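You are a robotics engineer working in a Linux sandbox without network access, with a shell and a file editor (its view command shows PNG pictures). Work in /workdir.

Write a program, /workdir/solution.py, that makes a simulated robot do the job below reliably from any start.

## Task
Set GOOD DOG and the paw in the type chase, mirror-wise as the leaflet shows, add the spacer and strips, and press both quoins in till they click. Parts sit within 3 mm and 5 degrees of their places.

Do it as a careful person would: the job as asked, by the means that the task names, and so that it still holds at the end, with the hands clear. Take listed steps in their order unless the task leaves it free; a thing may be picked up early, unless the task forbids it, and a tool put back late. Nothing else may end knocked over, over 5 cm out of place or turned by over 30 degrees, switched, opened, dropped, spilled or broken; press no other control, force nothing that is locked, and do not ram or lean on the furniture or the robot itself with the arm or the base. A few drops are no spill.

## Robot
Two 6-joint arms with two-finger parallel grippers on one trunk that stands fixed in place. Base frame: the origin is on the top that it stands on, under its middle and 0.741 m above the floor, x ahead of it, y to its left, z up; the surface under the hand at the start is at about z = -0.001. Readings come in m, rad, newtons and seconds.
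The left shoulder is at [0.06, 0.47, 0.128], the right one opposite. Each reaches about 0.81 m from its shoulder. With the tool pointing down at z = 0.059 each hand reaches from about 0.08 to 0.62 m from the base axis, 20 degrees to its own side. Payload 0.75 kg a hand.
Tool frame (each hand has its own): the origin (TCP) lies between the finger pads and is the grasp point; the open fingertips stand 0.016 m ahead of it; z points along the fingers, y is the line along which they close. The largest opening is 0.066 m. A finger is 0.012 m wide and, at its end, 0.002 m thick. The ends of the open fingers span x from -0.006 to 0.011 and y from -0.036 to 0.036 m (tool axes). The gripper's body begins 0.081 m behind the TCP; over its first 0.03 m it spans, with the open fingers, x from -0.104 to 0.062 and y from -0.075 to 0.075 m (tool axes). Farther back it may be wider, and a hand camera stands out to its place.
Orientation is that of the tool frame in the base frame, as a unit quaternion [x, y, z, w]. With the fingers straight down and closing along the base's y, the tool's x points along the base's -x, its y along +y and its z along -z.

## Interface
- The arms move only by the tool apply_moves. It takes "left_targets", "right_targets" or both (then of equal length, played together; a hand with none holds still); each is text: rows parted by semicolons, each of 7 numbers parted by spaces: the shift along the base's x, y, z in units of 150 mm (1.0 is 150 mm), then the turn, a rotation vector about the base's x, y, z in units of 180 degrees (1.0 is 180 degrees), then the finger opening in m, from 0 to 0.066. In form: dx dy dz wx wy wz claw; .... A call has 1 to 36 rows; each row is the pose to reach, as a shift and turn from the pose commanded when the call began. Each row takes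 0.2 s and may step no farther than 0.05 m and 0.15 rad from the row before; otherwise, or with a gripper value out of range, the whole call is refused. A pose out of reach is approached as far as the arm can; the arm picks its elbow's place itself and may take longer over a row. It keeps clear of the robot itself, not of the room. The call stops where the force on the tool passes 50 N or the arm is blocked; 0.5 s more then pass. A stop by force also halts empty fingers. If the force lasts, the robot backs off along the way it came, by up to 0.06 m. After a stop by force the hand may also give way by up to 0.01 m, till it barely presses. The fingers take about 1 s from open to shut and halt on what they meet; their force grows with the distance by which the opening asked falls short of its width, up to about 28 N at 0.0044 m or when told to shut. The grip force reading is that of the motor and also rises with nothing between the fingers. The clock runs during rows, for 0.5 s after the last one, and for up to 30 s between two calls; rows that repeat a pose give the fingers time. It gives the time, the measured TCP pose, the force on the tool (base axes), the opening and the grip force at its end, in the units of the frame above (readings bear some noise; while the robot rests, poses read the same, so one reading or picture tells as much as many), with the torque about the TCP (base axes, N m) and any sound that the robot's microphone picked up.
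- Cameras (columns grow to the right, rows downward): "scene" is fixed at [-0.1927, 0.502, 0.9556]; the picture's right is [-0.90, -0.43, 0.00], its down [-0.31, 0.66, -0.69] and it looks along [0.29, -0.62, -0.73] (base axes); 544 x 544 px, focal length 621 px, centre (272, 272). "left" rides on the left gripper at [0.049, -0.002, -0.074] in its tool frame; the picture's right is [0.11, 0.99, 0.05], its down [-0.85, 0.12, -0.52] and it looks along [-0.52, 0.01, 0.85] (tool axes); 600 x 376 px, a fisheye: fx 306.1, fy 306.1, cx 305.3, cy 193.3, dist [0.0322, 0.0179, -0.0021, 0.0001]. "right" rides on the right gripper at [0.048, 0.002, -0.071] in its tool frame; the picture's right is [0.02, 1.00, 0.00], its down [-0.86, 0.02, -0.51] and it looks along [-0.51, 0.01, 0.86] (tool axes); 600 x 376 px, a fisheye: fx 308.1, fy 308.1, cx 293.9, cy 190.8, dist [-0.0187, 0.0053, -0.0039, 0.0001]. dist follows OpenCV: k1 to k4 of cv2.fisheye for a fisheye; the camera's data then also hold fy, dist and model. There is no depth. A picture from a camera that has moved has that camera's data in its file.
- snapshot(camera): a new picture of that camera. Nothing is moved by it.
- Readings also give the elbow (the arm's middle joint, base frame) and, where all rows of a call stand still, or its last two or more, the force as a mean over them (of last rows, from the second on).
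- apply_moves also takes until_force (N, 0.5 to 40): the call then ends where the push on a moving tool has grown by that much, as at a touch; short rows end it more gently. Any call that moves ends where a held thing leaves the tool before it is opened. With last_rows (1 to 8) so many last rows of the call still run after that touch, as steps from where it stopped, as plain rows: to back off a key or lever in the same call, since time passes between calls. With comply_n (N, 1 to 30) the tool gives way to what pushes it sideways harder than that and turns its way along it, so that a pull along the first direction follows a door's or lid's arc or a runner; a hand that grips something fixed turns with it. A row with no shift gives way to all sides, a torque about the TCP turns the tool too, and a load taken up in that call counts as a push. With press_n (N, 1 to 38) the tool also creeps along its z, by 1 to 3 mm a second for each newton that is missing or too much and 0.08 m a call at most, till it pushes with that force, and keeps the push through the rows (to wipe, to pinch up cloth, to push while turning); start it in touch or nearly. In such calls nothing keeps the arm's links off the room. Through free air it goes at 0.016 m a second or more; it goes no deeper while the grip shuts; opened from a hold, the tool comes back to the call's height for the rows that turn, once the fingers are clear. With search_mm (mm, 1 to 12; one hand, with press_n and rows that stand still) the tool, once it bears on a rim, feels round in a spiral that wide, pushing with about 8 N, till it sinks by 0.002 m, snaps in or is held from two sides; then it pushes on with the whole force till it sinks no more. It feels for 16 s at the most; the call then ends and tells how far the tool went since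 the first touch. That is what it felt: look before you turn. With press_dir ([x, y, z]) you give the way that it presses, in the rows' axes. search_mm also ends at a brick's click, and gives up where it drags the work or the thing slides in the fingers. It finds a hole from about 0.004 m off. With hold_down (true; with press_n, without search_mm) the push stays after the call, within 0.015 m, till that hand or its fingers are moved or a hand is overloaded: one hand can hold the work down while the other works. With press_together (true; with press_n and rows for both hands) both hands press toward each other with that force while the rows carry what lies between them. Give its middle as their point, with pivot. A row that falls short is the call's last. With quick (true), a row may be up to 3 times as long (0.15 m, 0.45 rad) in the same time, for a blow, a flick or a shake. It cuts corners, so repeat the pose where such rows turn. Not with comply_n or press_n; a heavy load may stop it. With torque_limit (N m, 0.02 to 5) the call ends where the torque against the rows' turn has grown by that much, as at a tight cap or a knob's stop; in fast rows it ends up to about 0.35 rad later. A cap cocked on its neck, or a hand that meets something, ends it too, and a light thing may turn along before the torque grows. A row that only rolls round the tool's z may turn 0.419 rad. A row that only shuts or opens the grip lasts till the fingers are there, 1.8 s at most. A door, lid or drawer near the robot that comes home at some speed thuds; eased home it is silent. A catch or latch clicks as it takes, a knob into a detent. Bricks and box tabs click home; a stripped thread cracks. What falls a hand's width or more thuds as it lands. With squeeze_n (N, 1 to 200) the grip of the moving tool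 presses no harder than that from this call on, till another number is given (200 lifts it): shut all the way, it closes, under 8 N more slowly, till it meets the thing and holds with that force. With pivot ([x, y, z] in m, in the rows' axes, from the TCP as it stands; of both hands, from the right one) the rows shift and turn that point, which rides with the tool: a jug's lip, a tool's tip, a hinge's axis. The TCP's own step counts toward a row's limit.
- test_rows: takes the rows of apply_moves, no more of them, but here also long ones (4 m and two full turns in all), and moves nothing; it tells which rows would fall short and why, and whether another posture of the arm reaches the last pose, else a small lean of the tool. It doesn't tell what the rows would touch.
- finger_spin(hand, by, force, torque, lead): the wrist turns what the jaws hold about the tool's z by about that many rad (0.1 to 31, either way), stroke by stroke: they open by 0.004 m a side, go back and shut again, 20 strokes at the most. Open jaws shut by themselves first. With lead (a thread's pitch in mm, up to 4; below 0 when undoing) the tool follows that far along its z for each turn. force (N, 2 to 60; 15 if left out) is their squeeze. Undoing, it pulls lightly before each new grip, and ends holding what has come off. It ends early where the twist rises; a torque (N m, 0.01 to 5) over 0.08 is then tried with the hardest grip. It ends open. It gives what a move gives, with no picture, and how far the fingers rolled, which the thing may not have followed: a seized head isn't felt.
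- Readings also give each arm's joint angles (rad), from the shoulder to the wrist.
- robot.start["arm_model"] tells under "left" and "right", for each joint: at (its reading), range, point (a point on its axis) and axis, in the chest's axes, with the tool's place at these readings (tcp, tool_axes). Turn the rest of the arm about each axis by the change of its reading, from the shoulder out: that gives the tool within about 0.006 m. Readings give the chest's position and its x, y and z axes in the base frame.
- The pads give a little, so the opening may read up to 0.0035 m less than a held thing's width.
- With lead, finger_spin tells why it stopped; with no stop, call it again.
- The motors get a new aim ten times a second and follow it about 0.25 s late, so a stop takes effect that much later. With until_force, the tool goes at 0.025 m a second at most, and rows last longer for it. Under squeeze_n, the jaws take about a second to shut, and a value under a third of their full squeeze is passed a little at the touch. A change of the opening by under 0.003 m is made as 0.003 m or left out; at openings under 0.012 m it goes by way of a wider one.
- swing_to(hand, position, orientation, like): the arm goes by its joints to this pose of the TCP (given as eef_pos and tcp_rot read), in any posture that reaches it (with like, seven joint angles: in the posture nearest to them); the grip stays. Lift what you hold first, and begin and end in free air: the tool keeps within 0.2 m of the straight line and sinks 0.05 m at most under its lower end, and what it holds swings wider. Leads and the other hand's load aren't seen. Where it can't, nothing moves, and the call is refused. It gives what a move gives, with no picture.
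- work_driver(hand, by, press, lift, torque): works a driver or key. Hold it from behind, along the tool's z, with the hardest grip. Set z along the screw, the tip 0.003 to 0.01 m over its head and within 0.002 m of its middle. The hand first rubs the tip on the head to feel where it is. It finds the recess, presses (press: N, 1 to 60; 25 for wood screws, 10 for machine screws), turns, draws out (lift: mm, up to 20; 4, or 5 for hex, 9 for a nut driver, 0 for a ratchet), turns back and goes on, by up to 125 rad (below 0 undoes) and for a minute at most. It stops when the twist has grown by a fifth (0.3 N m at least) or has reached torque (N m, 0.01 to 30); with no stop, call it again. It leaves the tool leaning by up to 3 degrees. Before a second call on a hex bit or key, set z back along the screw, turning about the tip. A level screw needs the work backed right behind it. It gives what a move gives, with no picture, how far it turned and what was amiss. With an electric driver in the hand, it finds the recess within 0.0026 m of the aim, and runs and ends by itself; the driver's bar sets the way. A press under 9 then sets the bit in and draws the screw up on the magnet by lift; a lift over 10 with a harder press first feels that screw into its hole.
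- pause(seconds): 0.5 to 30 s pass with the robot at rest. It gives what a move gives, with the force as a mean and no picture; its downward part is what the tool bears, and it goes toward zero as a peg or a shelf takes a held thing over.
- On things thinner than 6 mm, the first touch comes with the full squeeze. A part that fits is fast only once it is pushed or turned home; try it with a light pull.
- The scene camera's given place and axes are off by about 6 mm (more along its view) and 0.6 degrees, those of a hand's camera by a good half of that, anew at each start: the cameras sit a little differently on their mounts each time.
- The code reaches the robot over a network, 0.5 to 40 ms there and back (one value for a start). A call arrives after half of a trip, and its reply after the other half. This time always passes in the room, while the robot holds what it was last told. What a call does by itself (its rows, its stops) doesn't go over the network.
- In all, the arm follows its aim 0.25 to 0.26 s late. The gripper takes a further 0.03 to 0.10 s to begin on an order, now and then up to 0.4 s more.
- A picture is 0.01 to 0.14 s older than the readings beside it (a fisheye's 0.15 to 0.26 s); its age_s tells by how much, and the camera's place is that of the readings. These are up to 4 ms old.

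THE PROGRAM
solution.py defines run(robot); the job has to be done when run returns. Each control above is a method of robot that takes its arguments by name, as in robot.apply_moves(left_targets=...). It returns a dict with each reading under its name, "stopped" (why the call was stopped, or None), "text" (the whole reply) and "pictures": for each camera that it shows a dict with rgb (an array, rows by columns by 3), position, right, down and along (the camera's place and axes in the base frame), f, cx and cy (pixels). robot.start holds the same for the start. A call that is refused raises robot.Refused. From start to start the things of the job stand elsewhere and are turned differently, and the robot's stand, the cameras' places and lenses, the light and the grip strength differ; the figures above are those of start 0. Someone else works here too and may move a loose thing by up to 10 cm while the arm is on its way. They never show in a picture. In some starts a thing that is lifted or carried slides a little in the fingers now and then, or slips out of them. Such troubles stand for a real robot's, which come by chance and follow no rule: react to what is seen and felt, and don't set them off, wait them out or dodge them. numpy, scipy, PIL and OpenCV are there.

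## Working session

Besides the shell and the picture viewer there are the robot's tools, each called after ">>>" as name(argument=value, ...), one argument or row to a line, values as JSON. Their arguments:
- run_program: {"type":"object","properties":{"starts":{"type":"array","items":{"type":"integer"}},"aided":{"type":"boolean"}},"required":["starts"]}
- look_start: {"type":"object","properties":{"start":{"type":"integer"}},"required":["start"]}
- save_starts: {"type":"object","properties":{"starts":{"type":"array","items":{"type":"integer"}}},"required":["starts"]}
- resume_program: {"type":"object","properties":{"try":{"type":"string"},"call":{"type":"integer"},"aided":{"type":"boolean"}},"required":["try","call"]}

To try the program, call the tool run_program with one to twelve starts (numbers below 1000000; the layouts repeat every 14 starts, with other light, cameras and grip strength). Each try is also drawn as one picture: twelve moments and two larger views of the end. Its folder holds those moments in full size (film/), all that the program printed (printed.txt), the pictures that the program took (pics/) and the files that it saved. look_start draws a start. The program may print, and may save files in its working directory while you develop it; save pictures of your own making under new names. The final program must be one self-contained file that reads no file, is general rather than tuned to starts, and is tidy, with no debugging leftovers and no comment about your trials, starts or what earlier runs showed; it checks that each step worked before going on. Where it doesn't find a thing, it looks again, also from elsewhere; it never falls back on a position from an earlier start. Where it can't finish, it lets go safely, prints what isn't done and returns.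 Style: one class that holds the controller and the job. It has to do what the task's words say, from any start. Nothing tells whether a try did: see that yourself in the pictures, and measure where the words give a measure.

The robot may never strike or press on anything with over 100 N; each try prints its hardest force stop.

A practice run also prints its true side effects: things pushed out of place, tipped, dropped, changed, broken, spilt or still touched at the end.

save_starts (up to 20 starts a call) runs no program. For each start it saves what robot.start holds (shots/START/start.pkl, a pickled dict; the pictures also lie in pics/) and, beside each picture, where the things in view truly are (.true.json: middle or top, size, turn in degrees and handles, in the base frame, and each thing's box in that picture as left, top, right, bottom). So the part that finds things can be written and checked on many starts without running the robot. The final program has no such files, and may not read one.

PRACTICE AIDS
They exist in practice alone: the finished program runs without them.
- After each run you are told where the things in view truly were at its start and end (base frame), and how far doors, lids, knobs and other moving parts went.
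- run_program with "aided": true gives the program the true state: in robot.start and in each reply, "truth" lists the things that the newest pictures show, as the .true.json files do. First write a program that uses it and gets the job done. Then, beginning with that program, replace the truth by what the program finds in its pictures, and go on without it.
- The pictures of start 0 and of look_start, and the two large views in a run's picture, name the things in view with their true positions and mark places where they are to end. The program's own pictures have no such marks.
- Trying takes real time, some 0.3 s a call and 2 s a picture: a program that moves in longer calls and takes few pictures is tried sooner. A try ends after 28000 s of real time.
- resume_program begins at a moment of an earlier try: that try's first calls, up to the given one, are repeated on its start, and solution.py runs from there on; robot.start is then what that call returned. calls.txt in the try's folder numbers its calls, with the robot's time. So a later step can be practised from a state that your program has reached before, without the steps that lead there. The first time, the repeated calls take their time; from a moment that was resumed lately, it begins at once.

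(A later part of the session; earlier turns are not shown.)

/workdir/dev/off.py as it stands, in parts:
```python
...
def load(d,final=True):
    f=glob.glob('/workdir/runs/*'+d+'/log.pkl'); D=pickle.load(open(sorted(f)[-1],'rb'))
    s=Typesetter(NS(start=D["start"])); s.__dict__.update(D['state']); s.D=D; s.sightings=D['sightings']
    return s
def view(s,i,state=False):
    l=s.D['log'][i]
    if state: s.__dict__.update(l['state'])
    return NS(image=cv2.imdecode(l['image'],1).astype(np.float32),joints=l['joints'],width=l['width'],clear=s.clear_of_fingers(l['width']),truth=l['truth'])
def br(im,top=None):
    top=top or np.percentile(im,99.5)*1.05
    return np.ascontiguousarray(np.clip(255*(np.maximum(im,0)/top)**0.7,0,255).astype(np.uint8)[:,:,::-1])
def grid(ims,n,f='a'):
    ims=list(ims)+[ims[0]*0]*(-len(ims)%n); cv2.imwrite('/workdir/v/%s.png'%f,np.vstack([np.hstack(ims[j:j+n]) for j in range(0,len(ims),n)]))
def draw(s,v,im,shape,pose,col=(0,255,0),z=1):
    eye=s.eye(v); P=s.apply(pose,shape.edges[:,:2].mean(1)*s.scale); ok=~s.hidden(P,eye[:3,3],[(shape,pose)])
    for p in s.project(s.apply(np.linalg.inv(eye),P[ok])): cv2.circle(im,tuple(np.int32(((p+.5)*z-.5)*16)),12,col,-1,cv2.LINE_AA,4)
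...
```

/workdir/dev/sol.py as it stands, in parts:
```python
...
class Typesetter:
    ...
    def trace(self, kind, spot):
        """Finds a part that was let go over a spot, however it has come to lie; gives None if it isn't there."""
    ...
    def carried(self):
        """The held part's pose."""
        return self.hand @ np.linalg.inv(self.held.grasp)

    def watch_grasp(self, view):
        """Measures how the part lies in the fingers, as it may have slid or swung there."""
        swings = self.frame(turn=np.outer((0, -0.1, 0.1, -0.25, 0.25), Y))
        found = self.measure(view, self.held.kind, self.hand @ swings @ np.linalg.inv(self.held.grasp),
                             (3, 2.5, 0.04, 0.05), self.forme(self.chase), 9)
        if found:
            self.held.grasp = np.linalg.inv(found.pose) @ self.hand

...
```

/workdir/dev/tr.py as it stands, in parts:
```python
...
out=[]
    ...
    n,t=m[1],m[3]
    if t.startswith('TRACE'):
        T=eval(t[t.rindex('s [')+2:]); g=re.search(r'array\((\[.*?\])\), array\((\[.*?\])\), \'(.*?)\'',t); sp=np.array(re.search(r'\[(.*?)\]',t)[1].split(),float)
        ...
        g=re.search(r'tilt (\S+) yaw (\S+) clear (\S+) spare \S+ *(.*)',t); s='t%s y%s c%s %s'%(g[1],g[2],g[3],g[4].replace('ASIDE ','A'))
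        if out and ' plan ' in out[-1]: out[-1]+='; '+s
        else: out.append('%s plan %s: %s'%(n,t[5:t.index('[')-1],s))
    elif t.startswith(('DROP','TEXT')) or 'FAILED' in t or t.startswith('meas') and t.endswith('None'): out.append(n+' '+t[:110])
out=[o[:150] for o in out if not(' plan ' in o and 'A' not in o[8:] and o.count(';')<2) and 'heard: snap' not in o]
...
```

>>> run_program(
  starts=[208,209,210,211,212,213,214,3015,4021,5107,6003,7013],
  aided=true,
)

```text
start 208: the program ran to its end; ended at 993 s after 520 calls; force stops 0; side effects: none; picture: runs/032_start208/film.png
truly, at the start (base frame, m): letter d block middle [0.083, -0.274, 0.01], turned -104.0 degrees; letter o block middle [0.27, -0.026, 0.01], turned -34.0 degrees; letter o block middle [0.148, -0.174, 0.01], turned 78.0 degrees; letter g block middle [0.079, -0.064, 0.01], turned -116.0 degrees; paw type block middle [0.28, -0.341, 0.01], turned 86.0 degrees; letter g block middle [0.239, 0.077, 0.01], turned 166.0 degrees; letter o block middle [0.172, -0.021, 0.01], turned -73.0 degrees; letter d block middle [0.236, -0.268, 0.01], turned -8.0 degrees; blue line spacer middle [0.357, 0.003, 0.007], turned -108.0 degrees; short wooden strip middle [0.338, -0.316, 0.007], turned -113.0 degrees; long wooden strip middle [0.416, 0.034, 0.007], turned -89.0 degrees; short quoin middle [0.388, -0.345, 0.01], turned -70.0 degrees; long quoin middle [0.361, -0.452, 0.01], turned -123.0 degrees; carousel pole middle [0.283, 0.528, 0.058], turned -95.0 degrees; carousel pole middle [0.286, 0.563, 0.058], turned -95.0 degrees; carousel pole middle [0.247, 0.531, 0.058], turned -95.0 degrees
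truly, at the end (base frame, m): letter d block middle [0.306, -0.19, 0.017], turned -95.0 degrees; letter o block middle [0.35, -0.139, 0.017], turned -95.0 degrees; letter o block middle [0.348, -0.166, 0.017], turned 85.0 degrees; letter g block middle [0.31, -0.139, 0.017], turned -95.0 degrees; paw type block middle [0.313, -0.113, 0.017], turned -95.0 degrees; letter g block middle [0.346, -0.192, 0.017], turned -95.0 degrees; letter o block middle [0.308, -0.165, 0.017], turned -95.0 degrees; letter d block middle [0.352, -0.114, 0.017], turned -95.0 degrees; blue line spacer middle [0.329, -0.152, 0.013], turned -95.0 degrees; short wooden strip middle [0.324, -0.211, 0.013], turned 175.0 degrees; long wooden strip middle [0.288, -0.156, 0.013], turned -95.0 degrees; short quoin middle [0.323, -0.227, 0.016], turned -95.0 degrees; long quoin middle [0.273, -0.151, 0.016], turned -95.0 degrees; carousel pole middle [0.283, 0.528, 0.058], turned -95.0 degrees; carousel pole middle [0.286, 0.563, 0.058], turned -95.0 degrees; carousel pole middle [0.247, 0.531, 0.058], turned -95.0 degrees
The forme is set and both quoins have clicked.
[2, 2, 2, 2, 2, 2, 3, 2, 2, 2, 2, 2, 2] [0.96 0.48 0.  ]
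real 838 cpu 29 looks 94

start 209: the program ran to its end; ended at 1025 s after 555 calls; force stops 0; side effects: none; picture: runs/032_start209/film.png
truly, at the start (base frame, m): letter d block middle [0.195, -0.327, 0.005], turned -92.0 degrees; letter o block middle [0.164, -0.089, 0.005], turned 13.0 degrees; letter o block middle [0.162, -0.239, 0.005], turned 123.0 degrees; letter g block middle [0.216, 0.077, 0.005], turned -84.0 degrees; paw type block middle [0.227, -0.245, 0.005], turned 64.0 degrees; letter g block middle [0.198, 0.03, 0.005], turned 170.0 degrees; letter o block middle [0.188, -0.037, 0.005], turned -100.0 degrees; letter d block middle [0.276, -0.389, 0.005], turned 23.0 degrees; blue line spacer middle [0.359, 0.041, 0.002], turned -75.0 degrees; short wooden strip middle [0.424, -0.336, 0.002], turned -72.0 degrees; long wooden strip middle [0.414, -0.074, 0.002], turned -103.0 degrees; short quoin middle [0.395, -0.241, 0.004], turned -81.0 degrees; long quoin middle [0.379, -0.414, 0.004], turned -60.0 degrees; carousel pole middle [0.242, 0.54, 0.055], turned -90.0 degrees; carousel deck middle [0.328, 0.391, 0.087], turned -90.0 degrees; carousel ceiling middle [0.429, 0.576, 0.008], turned -90.0 degrees
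truly, at the end (base frame, m): letter d block middle [0.36, -0.093, 0.011], turned -90.0 degrees; letter o block middle [0.36, -0.118, 0.011], turned -90.0 degrees; letter o block middle [0.32, -0.147, 0.011], turned 90.0 degrees; letter g block middle [0.32, -0.121, 0.011], turned -90.0 degrees; paw type block middle [0.32, -0.095, 0.011], turned -90.0 degrees; letter g block middle [0.36, -0.172, 0.011], turned -90.0 degrees; letter o block middle [0.36, -0.146, 0.011], turned -90.0 degrees; letter d block middle [0.32, -0.173, 0.011], turned -90.0 degrees; blue line spacer middle [0.34, -0.133, 0.008], turned -90.0 degrees; short wooden strip middle [0.34, -0.192, 0.008], turned 0.0 degrees; long wooden strip middle [0.299, -0.14, 0.008], turned -90.0 degrees; short quoin middle [0.339, -0.208, 0.011], turned -91.0 degrees; long quoin middle [0.283, -0.136, 0.011], turned -90.0 degrees; carousel pole middle [0.242, 0.54, 0.055], turned -90.0 degrees; carousel deck middle [0.328, 0.391, 0.087], turned -90.0 degrees; carousel ceiling middle [0.429, 0.576, 0.008], turned -90.0 degrees
The forme is set and both quoins have clicked.
[2, 2, 2, 2, 2, 2, 2, 2, 2, 2, 4, 2, 2] [0.99 0.64 0.  ]
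real 900 cpu 40 looks 111

start 210: the program ran to its end; ended at 970 s after 507 calls; force stops 0; side effects: none; picture: runs/032_start210/film.png
truly, at the start (base frame, m): letter d block middle [0.051, -0.312, 0.011], turned -123.0 degrees; letter o block middle [0.186, -0.051, 0.011], turned 4.0 degrees; letter o block middle [0.133, -0.235, 0.011], turned 125.0 degrees; letter g block middle [0.165, 0.053, 0.011], turned -81.0 degrees; paw type block middle [0.085, -0.152, 0.011], turned 91.0 degrees; letter g block middle [0.233, 0.0, 0.011], turned -164.0 degrees; letter o block middle [0.109, -0.053, 0.011], turned -102.0 degrees; letter d block middle [0.232, -0.398, 0.011], turned -2.0 degrees; blue line spacer middle [0.334, 0.039, 0.008], turned -100.0 degrees; short wooden strip middle [0.196, -0.267, 0.008], turned -66.0 degrees; long wooden strip middle [0.39, 0.029, 0.008], turned -82.0 degrees; short quoin middle [0.391, -0.221, 0.011], turned -68.0 degrees; long quoin middle [0.31, -0.426, 0.011], turned -102.0 degrees; blue card dog middle [0.284, 0.178, 0.014], turned 84.0 degrees; red card dog middle [0.236, 0.177, 0.014], turned -89.0 degrees; green card dog middle [0.188, 0.18, 0.014], turned -89.0 degrees
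truly, at the end (base frame, m): letter d block middle [0.287, -0.165, 0.018], turned -93.0 degrees; letter o block middle [0.329, -0.113, 0.018], turned -93.0 degrees; letter o block middle [0.328, -0.14, 0.018], turned 87.0 degrees; letter g block middle [0.29, -0.114, 0.018], turned -93.0 degrees; paw type block middle [0.291, -0.089, 0.018], turned -93.0 degrees; letter g block middle [0.327, -0.166, 0.018], turned -93.0 degrees; letter o block middle [0.289, -0.14, 0.018], turned -93.0 degrees; letter d block middle [0.331, -0.089, 0.018], turned -93.0 degrees; blue line spacer middle [0.309, -0.127, 0.014], turned -93.0 degrees; short wooden strip middle [0.306, -0.185, 0.014], turned -3.0 degrees; long wooden strip middle [0.268, -0.132, 0.014], turned -93.0 degrees; short quoin middle [0.305, -0.2, 0.017], turned -93.0 degrees; long quoin middle [0.253, -0.127, 0.017], turned -93.0 degrees; carousel deck middle [0.322, 0.398, 0.093], turned -93.0 degrees; yellow card dog middle [0.288, 0.263, 0.014], turned -96.0 degrees; leaflet middle [0.595, 0.383, 0.132], turned -93.0 degrees
The forme is set and both quoins have clicked.
[2, 2, 2, 2, 2, 2, 2, 2, 2, 2, 3, 2, 2] [0.89 0.52 0.  ]
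real 826 cpu 27 looks 98

start 211: the program ran to its end; ended at 926 s after 489 calls; force stops 0; side effects: none; picture: runs/032_start211/film.png
truly, at the start (base frame, m): letter d block middle [0.206, -0.358, 0.008], turned -94.0 degrees; letter o block middle [0.183, -0.137, 0.008], turned -20.0 degrees; letter o block middle [0.197, -0.227, 0.008], turned 80.0 degrees; letter g block middle [0.145, 0.076, 0.008], turned -116.0 degrees; paw type block middle [0.147, -0.252, 0.008], turned 102.0 degrees; letter g block middle [0.261, 0.034, 0.008], turned -145.0 degrees; letter o block middle [0.139, -0.079, 0.008], turned -104.0 degrees; letter d block middle [0.393, -0.335, 0.008], turned -6.0 degrees; blue line spacer middle [0.344, 0.059, 0.005], turned -112.0 degrees; short wooden strip middle [0.331, -0.331, 0.005], turned -68.0 degrees; long wooden strip middle [0.423, 0.024, 0.005], turned -108.0 degrees; short quoin middle [0.407, -0.293, 0.007], turned -101.0 degrees; long quoin middle [0.407, -0.419, 0.007], turned -91.0 degrees; red card dog middle [0.253, 0.167, 0.011], turned -87.0 degrees; blue card dog middle [0.301, 0.17, 0.011], turned 86.0 degrees; green card dog middle [0.205, 0.168, 0.011], turned -87.0 degrees
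truly, at the end (base frame, m): letter d block middle [0.318, -0.172, 0.014], turned -91.0 degrees; letter o block middle [0.356, -0.121, 0.014], turned -91.0 degrees; letter o block middle [0.356, -0.147, 0.014], turned 89.0 degrees; letter g block middle [0.318, -0.123, 0.014], turned -91.0 degrees; paw type block middle [0.319, -0.098, 0.014], turned -91.0 degrees; letter g block middle [0.356, -0.171, 0.014], turned -91.0 degrees; letter o block middle [0.318, -0.148, 0.014], turned -91.0 degrees; letter d block middle [0.357, -0.097, 0.014], turned -91.0 degrees; blue line spacer middle [0.337, -0.134, 0.011], turned -91.0 degrees; short wooden strip middle [0.336, -0.19, 0.011], turned -1.0 degrees; long wooden strip middle [0.298, -0.141, 0.011], turned -91.0 degrees; short quoin middle [0.336, -0.205, 0.013], turned -91.0 degrees; long quoin middle [0.283, -0.136, 0.013], turned -91.0 degrees; carousel pole middle [0.246, 0.54, 0.059], turned -91.0 degrees; carousel deck middle [0.33, 0.391, 0.091], turned -91.0 degrees; carousel pole middle [0.209, 0.54, 0.059], turned -91.0 degrees
The forme is set and both quoins have clicked.
[2, 2, 2, 2, 2, 2, 2, 2, 3, 2, 2, 2, 2] [1.06 0.54 0.  ]
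real 827 cpu 40 looks 106

start 212: the program ran to its end; ended at 843 s after 442 calls; force stops 0; side effects: none; picture: runs/032_start212/film.png
truly, at the start (base frame, m): letter d block middle [0.213, -0.42, 0.006], turned -99.0 degrees; letter o block middle [0.416, -0.047, 0.006], turned -9.0 degrees; letter o block middle [0.229, -0.225, 0.006], turned 115.0 degrees; letter g block middle [0.218, 0.044, 0.006], turned -117.0 degrees; paw type block middle [0.14, -0.276, 0.006], turned 110.0 degrees; letter g block middle [0.334, 0.057, 0.006], turned 177.0 degrees; letter o block middle [0.32, -0.035, 0.006], turned -83.0 degrees; letter d block middle [0.347, -0.438, 0.006], turned -27.0 degrees; blue line spacer middle [0.493, -0.124, 0.002], turned -79.0 degrees; short wooden strip middle [0.239, -0.313, 0.002], turned -76.0 degrees; long wooden strip middle [0.495, 0.01, 0.002], turned -112.0 degrees; short quoin middle [0.472, -0.235, 0.005], turned -92.0 degrees; long quoin middle [0.464, -0.29, 0.005], turned -57.0 degrees; carousel pole middle [0.312, 0.505, 0.054], turned -94.0 degrees; carousel pole middle [0.315, 0.541, 0.054], turned -94.0 degrees; carousel pole middle [0.276, 0.507, 0.054], turned -94.0 degrees
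truly, at the end (base frame, m): letter d block middle [0.346, -0.213, 0.012], turned -94.0 degrees; letter o block middle [0.388, -0.188, 0.012], turned -94.0 degrees; letter o block middle [0.39, -0.16, 0.012], turned 86.0 degrees; letter g block middle [0.349, -0.16, 0.012], turned -94.0 degrees; paw type block middle [0.351, -0.134, 0.012], turned -94.0 degrees; letter g block middle [0.386, -0.215, 0.012], turned -94.0 degrees; letter o block middle [0.347, -0.187, 0.012], turned -94.0 degrees; letter d block middle [0.392, -0.134, 0.012], turned -94.0 degrees; blue line spacer middle [0.369, -0.174, 0.009], turned -94.0 degrees; short wooden strip middle [0.365, -0.234, 0.009], turned -4.0 degrees; long wooden strip middle [0.327, -0.178, 0.009], turned -94.0 degrees; short quoin middle [0.363, -0.25, 0.012], turned -94.0 degrees; long quoin middle [0.311, -0.173, 0.012], turned -93.0 degrees; carousel pole middle [0.312, 0.505, 0.054], turned -94.0 degrees; carousel pole middle [0.315, 0.541, 0.054], turned -94.0 degrees; carousel pole middle [0.276, 0.507, 0.054], turned -94.0 degrees
The forme is set and both quoins have clicked.
[2, 2, 2, 2, 2, 2, 2, 2, 2, 2, 2, 2, 2] [0.99 0.59 0.  ]
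real 734 cpu 27 looks 89

start 213: the program ran to its end; ended at 946 s after 502 calls; force stops 0; side effects: none; picture: runs/032_start213/film.png
truly, at the start (base frame, m): letter d block middle [0.27, -0.43, 0.01], turned -105.0 degrees; letter o block middle [0.327, -0.018, 0.01], turned 9.0 degrees; letter o block middle [0.365, -0.314, 0.01], turned 78.0 degrees; letter g block middle [0.215, -0.018, 0.01], turned -114.0 degrees; paw type block middle [0.179, -0.279, 0.01], turned 105.0 degrees; letter g block middle [0.247, -0.086, 0.01], turned -172.0 degrees; letter o block middle [0.251, -0.162, 0.01], turned -84.0 degrees; letter d block middle [0.313, -0.391, 0.01], turned 3.0 degrees; blue line spacer middle [0.375, 0.034, 0.006], turned -90.0 degrees; short wooden strip middle [0.462, -0.329, 0.006], turned -64.0 degrees; long wooden strip middle [0.446, -0.001, 0.006], turned -100.0 degrees; short quoin middle [0.454, -0.269, 0.009], turned -92.0 degrees; long quoin middle [0.393, -0.418, 0.009], turned -99.0 degrees; carousel pole middle [0.255, 0.523, 0.061], turned -87.0 degrees; carousel deck middle [0.347, 0.38, 0.093], turned -87.0 degrees; carousel ceiling middle [0.439, 0.569, 0.013], turned -87.0 degrees
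truly, at the end (base frame, m): letter d block middle [0.369, -0.185, 0.016], turned -87.0 degrees; letter o block middle [0.408, -0.155, 0.016], turned -87.0 degrees; letter o block middle [0.368, -0.159, 0.016], turned 93.0 degrees; letter g block middle [0.366, -0.132, 0.016], turned -87.0 degrees; paw type block middle [0.365, -0.105, 0.016], turned -87.0 degrees; letter g block middle [0.41, -0.182, 0.016], turned -87.0 degrees; letter o block middle [0.407, -0.127, 0.016], turned -87.0 degrees; letter d block middle [0.406, -0.101, 0.016], turned -87.0 degrees; blue line spacer middle [0.387, -0.143, 0.013], turned -87.0 degrees; short wooden strip middle [0.39, -0.203, 0.013], turned 3.0 degrees; long wooden strip middle [0.346, -0.153, 0.013], turned -87.0 degrees; short quoin middle [0.39, -0.22, 0.016], turned -87.0 degrees; long quoin middle [0.329, -0.149, 0.016], turned -87.0 degrees; carousel pole middle [0.255, 0.523, 0.061], turned -87.0 degrees; carousel deck middle [0.347, 0.38, 0.093], turned -87.0 degrees; carousel ceiling middle [0.439, 0.569, 0.013], turned -87.0 degrees
The forme is set and both quoins have clicked.
[2, 2, 2, 2, 2, 2, 2, 2, 2, 2, 2, 2, 2] [0.95 0.46 0.  ]
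real 811 cpu 28 looks 96

start 214: the program ran to its end; ended at 844 s after 451 calls; force stops 0; side effects: none; picture: runs/032_start214/film.png
truly, at the start (base frame, m): letter d block middle [0.059, -0.306, 0.005], turned -90.0 degrees; letter o block middle [0.154, -0.132, 0.005], turned 26.0 degrees; letter o block middle [0.257, -0.285, 0.005], turned 94.0 degrees; letter g block middle [0.141, -0.057, 0.005], turned -57.0 degrees; paw type block middle [0.18, -0.225, 0.005], turned 58.0 degrees; letter g block middle [0.203, -0.02, 0.005], turned 164.0 degrees; letter o block middle [0.317, -0.033, 0.005], turned -82.0 degrees; letter d block middle [0.192, -0.402, 0.005], turned 19.0 degrees; blue line spacer middle [0.406, 0.055, 0.002], turned -98.0 degrees; short wooden strip middle [0.323, -0.294, 0.002], turned -93.0 degrees; long wooden strip middle [0.419, -0.076, 0.002], turned -83.0 degrees; short quoin middle [0.412, -0.171, 0.004], turned -80.0 degrees; long quoin middle [0.336, -0.407, 0.004], turned -65.0 degrees; blue card dog middle [0.287, 0.164, 0.008], turned 85.0 degrees; red card dog middle [0.239, 0.161, 0.008], turned -88.0 degrees; green card dog middle [0.191, 0.163, 0.008], turned -88.0 degrees
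truly, at the end (base frame, m): letter d block middle [0.3, -0.178, 0.011], turned -92.0 degrees; letter o block middle [0.301, -0.155, 0.011], turned 88.0 degrees; letter o block middle [0.338, -0.154, 0.011], turned 88.0 degrees; letter g block middle [0.301, -0.13, 0.011], turned -92.0 degrees; paw type block middle [0.302, -0.106, 0.011], turned -92.0 degrees; letter g block middle [0.337, -0.178, 0.011], turned -92.0 degrees; letter o block middle [0.339, -0.128, 0.011], turned -92.0 degrees; letter d block middle [0.339, -0.105, 0.011], turned -92.0 degrees; blue line spacer middle [0.32, -0.141, 0.008], turned -92.0 degrees; short wooden strip middle [0.318, -0.196, 0.008], turned -2.0 degrees; long wooden strip middle [0.281, -0.147, 0.008], turned 88.0 degrees; short quoin middle [0.317, -0.211, 0.01], turned -92.0 degrees; long quoin middle [0.266, -0.143, 0.01], turned -92.0 degrees; carousel deck middle [0.32, 0.384, 0.089], turned -92.0 degrees; column foot middle [0.19, 0.393, -0.001], turned -92.0 degrees; leaflet middle [0.593, 0.376, 0.121], turned -92.0 degrees
The forme is set and both quoins have clicked.
[2, 2, 2, 2, 2, 2, 2, 2, 2, 2, 2, 2, 2] [0.85 0.46 0.  ]
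real 763 cpu 28 looks 92

start 3015: the program ran to its end; ended at 1057 s after 565 calls; force stops 0; side effects: none; picture: runs/032_start3015/film.png
truly, at the start (base frame, m): letter d block middle [0.114, -0.323, 0.003], turned -84.0 degrees; letter o block middle [0.202, -0.149, 0.003], turned 15.0 degrees; letter o block middle [0.155, -0.275, 0.003], turned 111.0 degrees; letter g block middle [0.272, -0.054, 0.003], turned -82.0 degrees; paw type block middle [0.169, -0.203, 0.003], turned 115.0 degrees; letter g block middle [0.321, -0.055, 0.003], turned -150.0 degrees; letter o block middle [0.283, -0.002, 0.003], turned -98.0 degrees; letter d block middle [0.248, -0.438, 0.003], turned -8.0 degrees; blue line spacer middle [0.351, 0.042, 0.001], turned -102.0 degrees; short wooden strip middle [0.234, -0.297, 0.001], turned -131.0 degrees; long wooden strip middle [0.416, 0.042, 0.001], turned -59.0 degrees; short quoin middle [0.408, -0.27, 0.003], turned -118.0 degrees; long quoin middle [0.402, -0.393, 0.003], turned -70.0 degrees; carousel pole middle [0.282, 0.528, 0.054], turned -96.0 degrees; carousel pole middle [0.286, 0.564, 0.054], turned -96.0 degrees; carousel pole middle [0.246, 0.532, 0.054], turned -96.0 degrees
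truly, at the end (base frame, m): letter d block middle [0.333, -0.119, 0.009], turned -96.0 degrees; letter o block middle [0.33, -0.142, 0.009], turned 84.0 degrees; letter o block middle [0.291, -0.165, 0.009], turned 84.0 degrees; letter g block middle [0.294, -0.141, 0.009], turned -96.0 degrees; paw type block middle [0.297, -0.118, 0.009], turned -96.0 degrees; letter g block middle [0.325, -0.19, 0.009], turned -96.0 degrees; letter o block middle [0.328, -0.167, 0.009], turned -96.0 degrees; letter d block middle [0.289, -0.188, 0.009], turned -96.0 degrees; blue line spacer middle [0.311, -0.153, 0.006], turned -96.0 degrees; short wooden strip middle [0.305, -0.207, 0.006], turned 174.0 degrees; long wooden strip middle [0.273, -0.158, 0.006], turned 84.0 degrees; short quoin middle [0.303, -0.22, 0.009], turned -97.0 degrees; long quoin middle [0.259, -0.151, 0.009], turned 85.0 degrees; carousel pole middle [0.282, 0.528, 0.054], turned -96.0 degrees; carousel pole middle [0.286, 0.564, 0.054], turned -96.0 degrees; carousel pole middle [0.246, 0.532, 0.054], turned -96.0 degrees
The forme is set and both quoins have clicked.
[2, 2, 2, 2, 2, 2, 2, 2, 2, 2, 4, 2, 3] [2.13 0.54 0.  ]
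real 980 cpu 47 looks 111

start 4021: the program ran to its end; ended at 973 s after 518 calls; force stops 0; side effects: none; picture: runs/032_start4021/film.png
truly, at the start (base frame, m): letter d block middle [0.27, -0.43, 0.01], turned -105.0 degrees; letter o block middle [0.327, -0.017, 0.01], turned 9.0 degrees; letter o block middle [0.366, -0.314, 0.01], turned 78.0 degrees; letter g block middle [0.215, -0.018, 0.01], turned -114.0 degrees; paw type block middle [0.179, -0.279, 0.01], turned 105.0 degrees; letter g block middle [0.247, -0.086, 0.01], turned -172.0 degrees; letter o block middle [0.251, -0.162, 0.01], turned -84.0 degrees; letter d block middle [0.314, -0.391, 0.01], turned 3.0 degrees; blue line spacer middle [0.375, 0.034, 0.006], turned -90.0 degrees; short wooden strip middle [0.462, -0.329, 0.006], turned -64.0 degrees; long wooden strip middle [0.446, -0.001, 0.006], turned -100.0 degrees; short quoin middle [0.455, -0.269, 0.009], turned -92.0 degrees; long quoin middle [0.393, -0.417, 0.009], turned -99.0 degrees; carousel pole middle [0.255, 0.523, 0.061], turned -87.0 degrees; carousel deck middle [0.347, 0.38, 0.093], turned -87.0 degrees; carousel ceiling middle [0.439, 0.569, 0.013], turned -87.0 degrees
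truly, at the end (base frame, m): letter d block middle [0.369, -0.184, 0.016], turned -87.0 degrees; letter o block middle [0.409, -0.154, 0.016], turned -87.0 degrees; letter o block middle [0.368, -0.159, 0.016], turned 93.0 degrees; letter g block middle [0.366, -0.132, 0.016], turned -87.0 degrees; paw type block middle [0.365, -0.105, 0.016], turned -87.0 degrees; letter g block middle [0.41, -0.181, 0.016], turned -87.0 degrees; letter o block middle [0.407, -0.126, 0.016], turned -87.0 degrees; letter d block middle [0.406, -0.101, 0.016], turned -87.0 degrees; blue line spacer middle [0.387, -0.143, 0.013], turned -87.0 degrees; short wooden strip middle [0.39, -0.203, 0.013], turned 3.0 degrees; long wooden strip middle [0.346, -0.152, 0.013], turned -87.0 degrees; short quoin middle [0.391, -0.219, 0.016], turned -87.0 degrees; long quoin middle [0.329, -0.148, 0.016], turned -88.0 degrees; carousel pole middle [0.255, 0.523, 0.061], turned -87.0 degrees; carousel deck middle [0.347, 0.38, 0.093], turned -87.0 degrees; carousel ceiling middle [0.439, 0.569, 0.013], turned -87.0 degrees
The forme is set and both quoins have clicked.
[2, 2, 2, 2, 2, 2, 2, 2, 2, 2, 2, 2, 2] [1.14 0.56 0.  ]
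real 833 cpu 29 looks 96

start 5107: the program ran to its end; ended at 857 s after 455 calls; force stops 0; side effects: none; picture: runs/032_start5107/film.png
truly, at the start (base frame, m): letter d block middle [0.068, -0.242, 0.005], turned -67.0 degrees; letter o block middle [0.405, -0.112, 0.005], turned -27.0 degrees; letter o block middle [0.216, -0.299, 0.005], turned 61.0 degrees; letter g block middle [0.185, 0.055, 0.005], turned -89.0 degrees; paw type block middle [0.128, -0.269, 0.005], turned 93.0 degrees; letter g block middle [0.283, 0.083, 0.005], turned 177.0 degrees; letter o block middle [0.146, -0.124, 0.005], turned -116.0 degrees; letter d block middle [0.182, -0.361, 0.005], turned 1.0 degrees; blue line spacer middle [0.356, 0.07, 0.002], turned -97.0 degrees; short wooden strip middle [0.356, -0.272, 0.002], turned -112.0 degrees; long wooden strip middle [0.467, 0.049, 0.002], turned -115.0 degrees; short quoin middle [0.413, -0.26, 0.004], turned -90.0 degrees; long quoin middle [0.381, -0.37, 0.004], turned -69.0 degrees; carousel pole middle [0.268, 0.552, 0.053], turned -93.0 degrees; carousel deck middle [0.347, 0.399, 0.084], turned -93.0 degrees; carousel pole middle [0.27, 0.588, 0.053], turned -93.0 degrees
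truly, at the end (base frame, m): letter d block middle [0.314, -0.164, 0.011], turned -93.0 degrees; letter o block middle [0.356, -0.113, 0.011], turned -93.0 degrees; letter o block middle [0.315, -0.139, 0.011], turned 87.0 degrees; letter g block middle [0.316, -0.114, 0.011], turned -93.0 degrees; paw type block middle [0.318, -0.088, 0.011], turned -93.0 degrees; letter g block middle [0.353, -0.165, 0.011], turned -93.0 degrees; letter o block middle [0.354, -0.139, 0.011], turned -93.0 degrees; letter d block middle [0.357, -0.088, 0.011], turned -93.0 degrees; blue line spacer middle [0.335, -0.126, 0.008], turned -93.0 degrees; short wooden strip middle [0.332, -0.184, 0.008], turned 177.0 degrees; long wooden strip middle [0.295, -0.131, 0.008], turned -93.0 degrees; short quoin middle [0.331, -0.199, 0.011], turned -93.0 degrees; long quoin middle [0.28, -0.126, 0.011], turned -93.0 degrees; carousel pole middle [0.268, 0.552, 0.053], turned -93.0 degrees; carousel deck middle [0.347, 0.399, 0.084], turned -93.0 degrees; carousel pole middle [0.27, 0.588, 0.053], turned -93.0 degrees
The forme is set and both quoins have clicked.
[2, 2, 2, 2, 2, 2, 2, 2, 2, 2, 2, 2, 2] [0.88 0.45 0.  ]
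real 751 cpu 27 looks 94

start 6003: the program ran to its end; ended at 845 s after 442 calls; force stops 0; side effects: none; picture: runs/032_start6003/film.png
truly, at the start (base frame, m): letter d block middle [0.068, -0.242, 0.005], turned -66.0 degrees; letter o block middle [0.405, -0.112, 0.005], turned -27.0 degrees; letter o block middle [0.216, -0.299, 0.005], turned 61.0 degrees; letter g block middle [0.185, 0.055, 0.005], turned -89.0 degrees; paw type block middle [0.128, -0.268, 0.005], turned 93.0 degrees; letter g block middle [0.283, 0.083, 0.005], turned 177.0 degrees; letter o block middle [0.146, -0.124, 0.005], turned -116.0 degrees; letter d block middle [0.182, -0.361, 0.005], turned 1.0 degrees; blue line spacer middle [0.356, 0.07, 0.002], turned -97.0 degrees; short wooden strip middle [0.356, -0.272, 0.002], turned -112.0 degrees; long wooden strip middle [0.467, 0.049, 0.002], turned -115.0 degrees; short quoin middle [0.413, -0.26, 0.004], turned -90.0 degrees; long quoin middle [0.381, -0.37, 0.004], turned -69.0 degrees; carousel deck middle [0.347, 0.399, 0.084], turned -93.0 degrees; carousel pole middle [0.268, 0.552, 0.053], turned -93.0 degrees; carousel pole middle [0.27, 0.588, 0.053], turned -93.0 degrees
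truly, at the end (base frame, m): letter d block middle [0.314, -0.164, 0.011], turned -93.0 degrees; letter o block middle [0.356, -0.113, 0.011], turned -93.0 degrees; letter o block middle [0.315, -0.139, 0.011], turned 87.0 degrees; letter g block middle [0.316, -0.114, 0.011], turned -93.0 degrees; paw type block middle [0.318, -0.088, 0.011], turned -93.0 degrees; letter g block middle [0.353, -0.165, 0.011], turned -93.0 degrees; letter o block middle [0.354, -0.139, 0.011], turned -93.0 degrees; letter d block middle [0.357, -0.088, 0.011], turned -93.0 degrees; blue line spacer middle [0.335, -0.126, 0.008], turned -93.0 degrees; short wooden strip middle [0.332, -0.184, 0.008], turned 177.0 degrees; long wooden strip middle [0.295, -0.131, 0.008], turned -93.0 degrees; short quoin middle [0.331, -0.199, 0.011], turned -92.0 degrees; long quoin middle [0.28, -0.126, 0.011], turned -93.0 degrees; carousel deck middle [0.347, 0.399, 0.084], turned -93.0 degrees; carousel pole middle [0.268, 0.552, 0.053], turned -93.0 degrees; carousel pole middle [0.27, 0.588, 0.053], turned -93.0 degrees
The forme is set and both quoins have clicked.
[2, 2, 2, 2, 2, 2, 2, 2, 2, 2, 2, 2, 2] [0.89 0.65 0.  ]
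real 760 cpu 26 looks 90

start 7013: the program ran to its end; ended at 882 s after 465 calls; force stops 0; side effects: none; picture: runs/032_start7013/film.png
truly, at the start (base frame, m): letter d block middle [0.195, -0.327, 0.005], turned -92.0 degrees; letter o block middle [0.164, -0.089, 0.005], turned 13.0 degrees; letter o block middle [0.162, -0.239, 0.005], turned 123.0 degrees; letter g block middle [0.216, 0.077, 0.005], turned -84.0 degrees; paw type block middle [0.227, -0.245, 0.005], turned 64.0 degrees; letter g block middle [0.198, 0.03, 0.005], turned 170.0 degrees; letter o block middle [0.188, -0.037, 0.005], turned -100.0 degrees; letter d block middle [0.276, -0.389, 0.005], turned 23.0 degrees; blue line spacer middle [0.359, 0.041, 0.002], turned -75.0 degrees; short wooden strip middle [0.424, -0.336, 0.002], turned -72.0 degrees; long wooden strip middle [0.414, -0.074, 0.002], turned -103.0 degrees; short quoin middle [0.395, -0.241, 0.004], turned -81.0 degrees; long quoin middle [0.379, -0.414, 0.004], turned -60.0 degrees; carousel pole middle [0.242, 0.54, 0.055], turned -90.0 degrees; carousel deck middle [0.328, 0.391, 0.087], turned -90.0 degrees; carousel ceiling middle [0.429, 0.576, 0.008], turned -90.0 degrees
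truly, at the end (base frame, m): letter d block middle [0.36, -0.093, 0.011], turned -90.0 degrees; letter o block middle [0.36, -0.118, 0.011], turned -90.0 degrees; letter o block middle [0.32, -0.147, 0.011], turned 90.0 degrees; letter g block middle [0.32, -0.121, 0.011], turned -90.0 degrees; paw type block middle [0.32, -0.095, 0.011], turned -90.0 degrees; letter g block middle [0.36, -0.172, 0.011], turned -90.0 degrees; letter o block middle [0.36, -0.146, 0.011], turned -90.0 degrees; letter d block middle [0.32, -0.173, 0.011], turned -90.0 degrees; blue line spacer middle [0.34, -0.133, 0.008], turned -90.0 degrees; short wooden strip middle [0.34, -0.192, 0.008], turned 0.0 degrees; long wooden strip middle [0.299, -0.14, 0.008], turned 90.0 degrees; short quoin middle [0.339, -0.208, 0.011], turned -91.0 degrees; long quoin middle [0.283, -0.136, 0.011], turned -90.0 degrees; carousel pole middle [0.242, 0.54, 0.055], turned -90.0 degrees; carousel deck middle [0.328, 0.391, 0.087], turned -90.0 degrees; carousel ceiling middle [0.429, 0.576, 0.008], turned -90.0 degrees
The forme is set and both quoins have clicked.
[2, 2, 2, 2, 2, 2, 2, 2, 2, 2, 2, 2, 2] [1.11 0.69 0.  ]
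real 777 cpu 28 looks 93
```

```bash
cd /workdir/dev; for n in 208 209 210 211 212 213 214 3015 4021 5107 6003 7013; do echo "== $n"; python3 tr.py 032_start$n; done; grep -A200 "STEP long strip 1" ../runs/032_start3015/trace.txt | grep -E "STEP|long strip|push " | cut -c1-120 | head -40
```

```text
== 208
38 plan D: t0 y82 c69 ; t0 y83 c69 ; t0 y146 c105 ; t0 y147 c105 ; t0 y80 c106 ; t1 y79 c104 ; t6 y77 c97 ; t1 y76 c104 ; t0 y72 c101 ; t0 y72 c100 ; 
262 TEXT ["right hand out of reach, approached as far as the arm can: row 4 (row 4: the arm would meet the robot's
262 mv pick.settle [ 0.3 -0.1  8.7] w38.9 FAILED
265 plan G: t6 y-26 c18 ; t6 y-26 c17 ; t0 y107 c68 ; t1 y107 c70 ; t12 y76 c54 ; t12 y76 c53 ; t0 y68 c65 ; t0 y68 c65 ; t6 y91 c55 ; t7 y91 c54 ; t0
== 209
44 plan D: t12 y-1 c42 ; t12 y-3 c42 ; t0 y102 c86 ; t1 y102 c86 ; t1 y79 c87 ; t1 y78 c87 ; t1 y79 c98 ; t0 y79 c98 ; t6 y105 c71 ; t6 y105 c71 ; t0 
448/89 TRACE long strip  [ 155 -100    0] up[0 0 1] 0.82 | true [153 -98   2] 0
448 plan long strip: t1 y90 c99 ; t1 y90 c99 ; t0 y97 c58 ; t0 y98 c57 
== 210
50 plan D: t6 y-1 c29 ; t5 y-1 c27 ; t0 y94 c70 ; t0 y96 c70 ; t0 y125 c63 ; t1 y126 c62 ; t0 y107 c105 ; t1 y107 c104 ; t6 y81 c91 ; t6 y81 c93 ; t1 
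340 meas confirm D None
342 plan D: t18 y64 c27 ; t18 y63 c26 ; t0 y115 c75 ; t0 y116 c74 ; t0 y100 c41 ; t0 y100 c42 ; t18 y100 c30 ; t18 y100 c30 ; t0 y114 c49 ; t0 y114 c4
== 211
49 meas confirm D None
49 plan D: t13 y-9 c13 ; t13 y-9 c13 ; t0 y72 c102 ; t1 y71 c104 ; t0 y81 c87 ; t0 y82 c86 ; t0 y126 c103 ; t0 y126 c104 ; t12 y69 c83 ; t12 y69 c82 ;
348/78 TRACE D  [155 -99   5] up[0 0 1] 0.79 | true [ 158 -101    8] 0
348 plan D: t1 y91 c79 ; t1 y91 c79 ; t0 y113 c78 ; t0 y112 c79 ; t0 y73 c53 ; t0 y73 c55 ; t0 y80 c43 ; t0 y80 c44 
== 212
44 plan D: t0 y-25 c32 ; t1 y-28 c33 ; t0 y115 c95 ; t0 y116 c95 ; t0 y84 c93 ; t0 y82 c93 ; t6 y87 c98 ; t7 y88 c97 ; t0 y102 c19 ; t0 y102 c21 ; t6 
== 213
45 plan D: t0 y4 c45 ; t0 y2 c44 ; t0 y95 c107 ; t1 y96 c106 ; t0 y100 c107 ; t1 y99 c106 ; t1 y98 c107 ; t1 y98 c106 ; t12 y91 c85 ; t12 y91 c85 ; t0
421 meas inspect spacer None
423 meas inspect spacer None
== 214
39 plan D: t18 y16 c14 ; t18 y19 c14 ; t0 y97 c104 ; t0 y98 c104 ; t0 y94 c66 ; t1 y94 c66 ; t0 y74 c100 ; t1 y74 c101 ; t18 y82 c35 ; t18 y82 c34 ; t
== 3015
46 plan D: t18 y96 c22 ; t18 y97 c21 ; t0 y107 c103 ; t1 y105 c104 ; t0 y83 c103 ; t1 y82 c103 ; t0 y121 c104 ; t0 y121 c104 ; t6 y79 c90 ; t6 y79 c91
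400/78 TRACE long strip  [155 -98   0] up[0 0 1] 0.85 | true [157 -98   1] 0
400 plan long strip: t2 y91 c99 ; t1 y91 c99 ; t0 y63 c16 ; t0 y62 c15 
528/102 TRACE long quoin  [ 150 -102    4] up[0 0 1] 0.75 | true [ 153 -102    3] 0
== 4021
44 plan D: t0 y2 c45 ; t0 y3 c45 ; t0 y96 c107 ; t1 y96 c106 ; t0 y98 c106 ; t1 y99 c106 ; t1 y98 c108 ; t1 y99 c106 ; t12 y91 c85 ; t6 y90 c94 ; t0 y
== 5107
47 plan D: t18 y1 c21 ; t18 y1 c20 ; t0 y154 c57 ; t0 y153 c55 ; t0 y154 c78 ; t1 y154 c80 ; t12 y88 c90 ; t7 y88 c97 ; t12 y83 c83 ; t12 y83 c84 ; t6
== 6003
46 plan D: t18 y3 c22 ; t18 y1 c21 ; t0 y153 c56 ; t1 y153 c55 ; t0 y156 c79 ; t1 y155 c80 ; t12 y89 c89 ; t7 y89 c97 ; t12 y83 c84 ; t12 y83 c84 ; t6
== 7013
44 plan D: t6 y-4 c34 ; t12 y-3 c42 ; t0 y103 c86 ; t0 y103 c86 ; t0 y79 c87 ; t1 y80 c87 ; t0 y80 c98 ; t1 y79 c98 ; t6 y105 c74 ; t12 y105 c71 ; t0 
[363/72 692s] STEP long strip 1 None
[363/72 692s] plan long strip [414.  44.  -2.] cost 9.2 tilt 15 yaw 122 clear 41 spare 14 ASIDE 14
[365/73 696s] meas confirm long strip ('0.74/1.00', '0.2 -0.5 -1.0 -0.3 -0.7 0.3')
[365/73 696s] plan long strip [414.  44.  -3.] cost 9.2 tilt 15 yaw 123 clear 39 spare 14 ASIDE 14
[372/73 710s] STEP long strip 2 None
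[372/73 710s] plan long strip [414.  44.  -3.] cost 9.3 tilt 26 yaw 125 clear 15 spare 14 ASIDE 25
[374/74 712s] meas confirm long strip ('0.72/1.00', '0.0 1.2 -0.1 0.1 -0.2 -0.1')
[374/74 712s] plan long strip [413.  44.  -3.] cost 9.3 tilt 26 yaw 125 clear 15 spare 14 ASIDE 25
[400/78 765s] TRACE long strip [155. -99.   2.] (array([155., -98.,   0.]), array([-0.02,  0.02,  1.  ]), '0.85') 8s [([
[400/78 765s] STEP long strip 3 None
[400/78 765s] plan long strip [155. -98.   0.] cost 1.6 tilt 2 yaw 91 clear 99 spare 14 
[402/79 776s] meas confirm long strip ('0.81/1.00', '-0.1 -0.3 -0.2 0.0 -0.2 -0.4')
[402/79 776s] plan long strip [154. -98.   0.] cost 1.6 tilt 1 yaw 91 clear 99 spare 14 
[408/80 787s] meas watch_grasp long strip ('0.90/0.69', '0.0 0.1 0.8 1.9 -0.1 -0.4')
[412/81 792s] meas watch_grasp long strip ('0.86/0.71', '0.5 -0.3 0.6 -0.1 0.1 0.3')
[416/82 798s] meas bring long strip ('0.91/1.00', '0.2 -0.6 -1.8 0.4 -0.1 -1.1')
[416/82 798s] STEP long strip 4 2.6 -5.4 0.0 0.0 0.0 -0.7
[421/82 809s]  mv push [ 0.3 -2.6 -0.6] w66.0 
[422/82 812s]  mv push [ 1.2 -0.8  0.3] w66.0 
[427/82 824s]  mv push [-1.9  1.1 -0.1] w66.0 
[428/82 827s]  mv push [-0.3 -0.7 -0.7] w66.0 
[430/83 829s] meas inspect long strip ('0.71/0.60', '0.3 0.1 -0.1 -0.0 -0.1 0.5')
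[430/83 829s] STEP short quoin 1 None
[446/87 853s] STEP short quoin 2 0.1 -0.2 0.0 0.0 0.0 -1.4
[460/89 873s] meas inspect long strip ('0.79/0.56', '-0.2 0.1 -0.0 -0.0 -0.0 0.2')
[460/89 873s] STEP long quoin 1 None
[528/102 991s] STEP long quoin 2 None
```

```bash
cd /workdir/dev; python3 - <<'E'
t=open('tr.py').read()
t=t.replace("if out and ' plan ' in out[-1]:","if out and ' plan ' in out[-1] and not new:").replace("    if t.startswith('TRACE'):","    if t.startswith('STEP'): new=True\n    if t.startswith('TRACE'):").replace("else: out.append('%s plan %s: %s'%(n,t[5:t.index('[')-1],s))","else: out.append('%s plan %s: %s'%(n,t[5:t.index('[')-1],s)); new=False")
open('tr.py','w').write(t)
E
cat > seg.sh <<'E'
#!/bin/bash
# seg.sh RUN from to
awk -F'[[/]' -v a=$2 -v b=$3 '$2>=a && $2<=b' /workdir/runs/*$1/trace.txt | sed -E 's/ [0-9]+s\]/]/; s/ +/ /g' | cut -c1-${4:-110}
E
chmod +x seg.sh; ./seg.sh 032_start3015 365 382; echo; ./seg.sh 032_start3015 460 512 | grep -v "meas inspect"
```

```text
[365/73] meas confirm long strip ('0.74/1.00', '0.2 -0.5 -1.0 -0.3 -0.7 0.3')
[365/73] plan long strip [414. 44. -3.] cost 9.2 tilt 15 yaw 123 clear 39 spare 14 ASIDE 14
[366/73] mv pick.settle [-0.7 -1.1 -2.6] w26.9 
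[367/73] mv pick.settle [ 0.4 -0. -3.3] w26.9 
[368/73] mv pick.settle [ 0.1 -0.3 -2.3] w26.9 
[369/73] mv pick.settle [1.3 0.9 4.7] w26.9 
[371/73] mv let_go [-0.1 -0.5 -0.3] w26.9 
[372/73] mv let_go [-0.7 -0.9 0.8] w66.0 
[372/73] STEP long strip 2 None
[372/73] plan long strip [414. 44. -3.] cost 9.3 tilt 26 yaw 125 clear 15 spare 14 ASIDE 25
[373/73] mv approach.travel [1.5 0.4 0.6] w66.0 
[374/74] meas confirm long strip ('0.72/1.00', '0.0 1.2 -0.1 0.1 -0.2 -0.1')
[374/74] plan long strip [413. 44. -3.] cost 9.3 tilt 26 yaw 125 clear 15 spare 14 ASIDE 25
[375/74] mv pick.settle [-0.1 1. 0.3] w26.9 
[376/74] mv pick.settle [-1.2 -0. -0.7] w26.9 
[377/74] mv pick.settle [0.5 3.3 3.5] w26.9 
[378/74] mv pick.settle [-0.5 -2.3 -2.1] w26.9 
[379/74] mv pick.settle [-0.7 -1.6 -1.3] w26.9 
[381/74] mv pick [-1.7 -2.4 -2.7] w12.2 

[460/89] chase inspect 0.2 0.0 0.2 -0.0 -0.1 -0.0
[460/89] STEP long quoin 1 None
[460/89] plan long quoin [ 400. -392. 2.] cost 0.6 tilt 12 yaw 21 clear 12 spare 14 
[461/89] mv approach.travel [-0.2 0.5 -1. ] w65.8 
[462/90] meas confirm long quoin ('0.70/1.00', '0.4 -0.2 -1.5 0.4 -0.1 0.1')
[462/90] plan long quoin [ 400. -392. 0.] cost 0.6 tilt 12 yaw 21 clear 10 spare 14 
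[463/90] mv pick.settle [-1.5 0.2 -0.8] w65.8 
[464/90] mv pick.settle [2.3 1. 0.8] w65.8 
[465/90] mv pick.settle [-0.3 -0.7 0.2] w65.8 
[466/90] mv pick.settle [-0.5 -0.8 -1.1] w65.8 
[467/90] mv pick.settle [1.2 0.3 0.2] w65.8 
[468/90] mv pick.settle [-0.9 0.3 -0.1] w65.8 
[469/90] mv pick.settle [ 0.2 -0.2 0.1] w65.8 
[471/90] mv pick [-0.1 -0.9 -0.1] w50.1 
[472/90] mv lay.travel [ 1.3 -0.8 -0.5] w50.1 
[473/91] meas watch_grasp long quoin ('0.62/0.74', '1.1 -3.9 4.0 -6.3 -0.3 -0.5')
[473/91] chase lay -0.4 0.1 0.2 -0.1 0.1 -0.1
[474/91] mv <genexpr>.settle [ 0.3 0.2 -0.8] w50.1 
[475/91] mv <genexpr>.settle [-0.2 0.5 3.6] w50.1 
[476/91] mv <genexpr>.settle [-0.1 0.7 3.5] w50.1 
[477/91] mv <genexpr>.settle [-0. 0.9 3.6] w50.1 
[478/91] mv <genexpr>.settle [0.1 1.1 3.6] w50.1 
[479/91] mv lay [ 1.3 2.1 16.3] w50.1 
[480/92] meas watch_grasp long quoin ('0.61/0.72', '0.6 -1.0 1.7 4.1 -0.3 1.3')
[480/92] chase lay -0.5 -0.2 0.2 0.0 0.1 -0.0
[481/92] mv lay.travel [-0.2 -3.2 -4.7] w50.1 
[482/93] meas watch_grasp long quoin ('0.52/0.72', '0.1 0.1 -0.3 -4.1 0.3 0.2')
[482/93] chase lay -0.2 0.1 0.3 -0.1 0.1 -0.1
[483/93] mv <genexpr>.settle [-0.9 -0.8 -3.8] w50.1 
[484/93] mv <genexpr>.settle [ 0.9 -0.9 -0.3] w50.1 
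[485/93] mv <genexpr>.settle [-0.4 -0.5 -0.7] w50.1 
[486/93] mv <genexpr>.settle [0.4 0.9 4.4] w50.1 
[487/93] mv <genexpr>.settle [0.8 1.3 4.4] w50.1 
[488/93] mv <genexpr>.settle [1. 2.4 4.5] w50.1 
[489/93] mv <genexpr>.settle [1. 2.9 4.4] w50.1 
[490/94] meas watch_grasp long quoin ('0.53/0.72', '0.4 -0.7 0.4 -1.2 0.0 0.2')
[490/94] chase lay -0.4 -0.3 0.6 0.0 0.1 -0.0
[491/94] mv lay.travel [-1.4 -3.9 -7.1] w50.1 
[492/95] meas watch_grasp long quoin ('0.56/0.70', '0.0 0.7 -0.2 1.0 0.8 1.3')
[492/95] chase lay -0.3 -0.2 0.3 -0.1 0.1 -0.2
[493/95] mv <genexpr>.settle [-0. -3.3 -5. ] w50.1 
[494/95] mv <genexpr>.settle [-0.5 0.4 -1.3] w50.1 
[495/95] mv <genexpr>.settle [ 1. -0.6 -2. ] w50.1 
[496/95] mv <genexpr>.settle [-0.4 -0.3 -0.5] w50.1 
[497/95] mv <genexpr>.settle [-0.6 1.4 4.6] w50.1 
[498/95] mv <genexpr>.settle [-0.5 1.4 3.8] w50.1 
[499/95] mv <genexpr>.settle [-0.2 1.7 3.9] w50.1 
[500/95] mv <genexpr>.settle [-0.3 1.9 3.9] w50.1 
[501/95] mv lay [ 0.7 2.8 15.8] w50.1 
[502/96] meas watch_grasp long quoin ('0.50/0.70', '-0.3 -1.0 2.3 2.7 0.5 -0.5')
[502/96] chase lay -0.6 -0.1 0.1 0.0 0.1 0.0
[503/96] mv lay.travel [ 1. -3.2 -6.2] w50.1 
[504/97] meas watch_grasp long quoin ('0.58/0.70', '0.2 -0.4 0.2 -3.6 -0.4 -0.3')
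[504/97] chase lay -0.4 0.1 -0.1 -0.1 0.0 0.0
[505/97] mv <genexpr>.settle [-0.4 -1.6 -3.3] w50.1 
[506/97] mv <genexpr>.settle [ 0.1 -0.4 -1.3] w50.1 
[507/97] mv <genexpr>.settle [-0.4 -0.6 -2.4] w50.1 
[508/97] mv <genexpr>.settle [-0.2 -0.3 -0.6] w50.1 
[509/97] mv <genexpr>.settle [0. 1.9 5.1] w50.1 
[510/97] mv <genexpr>.settle [0.2 2.2 4.7] w50.1 
[511/97] mv <genexpr>.settle [0.3 2.4 4.9] w50.1 
[512/97] mv <genexpr>.settle [0.4 2.9 4.7] w50.1 
```

```bash
cd /workdir/dev; cat > t.py <<'E'
from off import *
ims=[]
for run,idx in (('032_start3015',(91,92,93,104,105)),):
    s=load(run)
    for i in idx:
        v=view(s,i,True); s.reply=s.D['calls'][s.D['log'][i]['n']-2][3]
        if not s.held: continue
        z=3; im=cv2.resize(br(v.image),None,fx=z,fy=z,interpolation=cv2.INTER_CUBIC)
        P0=s.carried(); draw(s,v,im,s.shapes[s.held.kind],P0,(0,0,255),z); s.watch_grasp(v); draw(s,v,im,s.shapes[s.held.kind],s.carried(),(0,255,255),z)
        T=[x for x in v.truth if x['name']=='long quoin']; print(i,P0[:3,3],s.carried()[:3,3],[(x['centre'],x['yaw'],x['tilt']) for x in T])
        ims.append(im[130*z:250*z,190*z:410*z])
grid(ims,2)
E
python3 t.py
```

```text
91 [ 258.18 -151.23   42.84] [ 254.24 -151.96   46.89] [([0.26, -0.151, 0.044], -96.0, 1)]
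92 [ 258.4  -147.91   24.79] [ 257.33 -148.4    26.49] [([0.265, -0.148, 0.024], -95.0, 7)]
93 [ 256.61 -153.14   38.87] [ 256.64 -153.27   38.61] [([0.263, -0.152, 0.035], -97.0, 2)]
104 [ 257.41 -149.81   43.1 ] [ 256.77 -149.81   43.99] [([0.259, -0.15, 0.045], 84.0, 2)]
105 [ 256.62 -150.07   10.46] [ 257.34 -150.14    9.94] [([0.259, -0.15, 0.011], 83.0, 4)]
```

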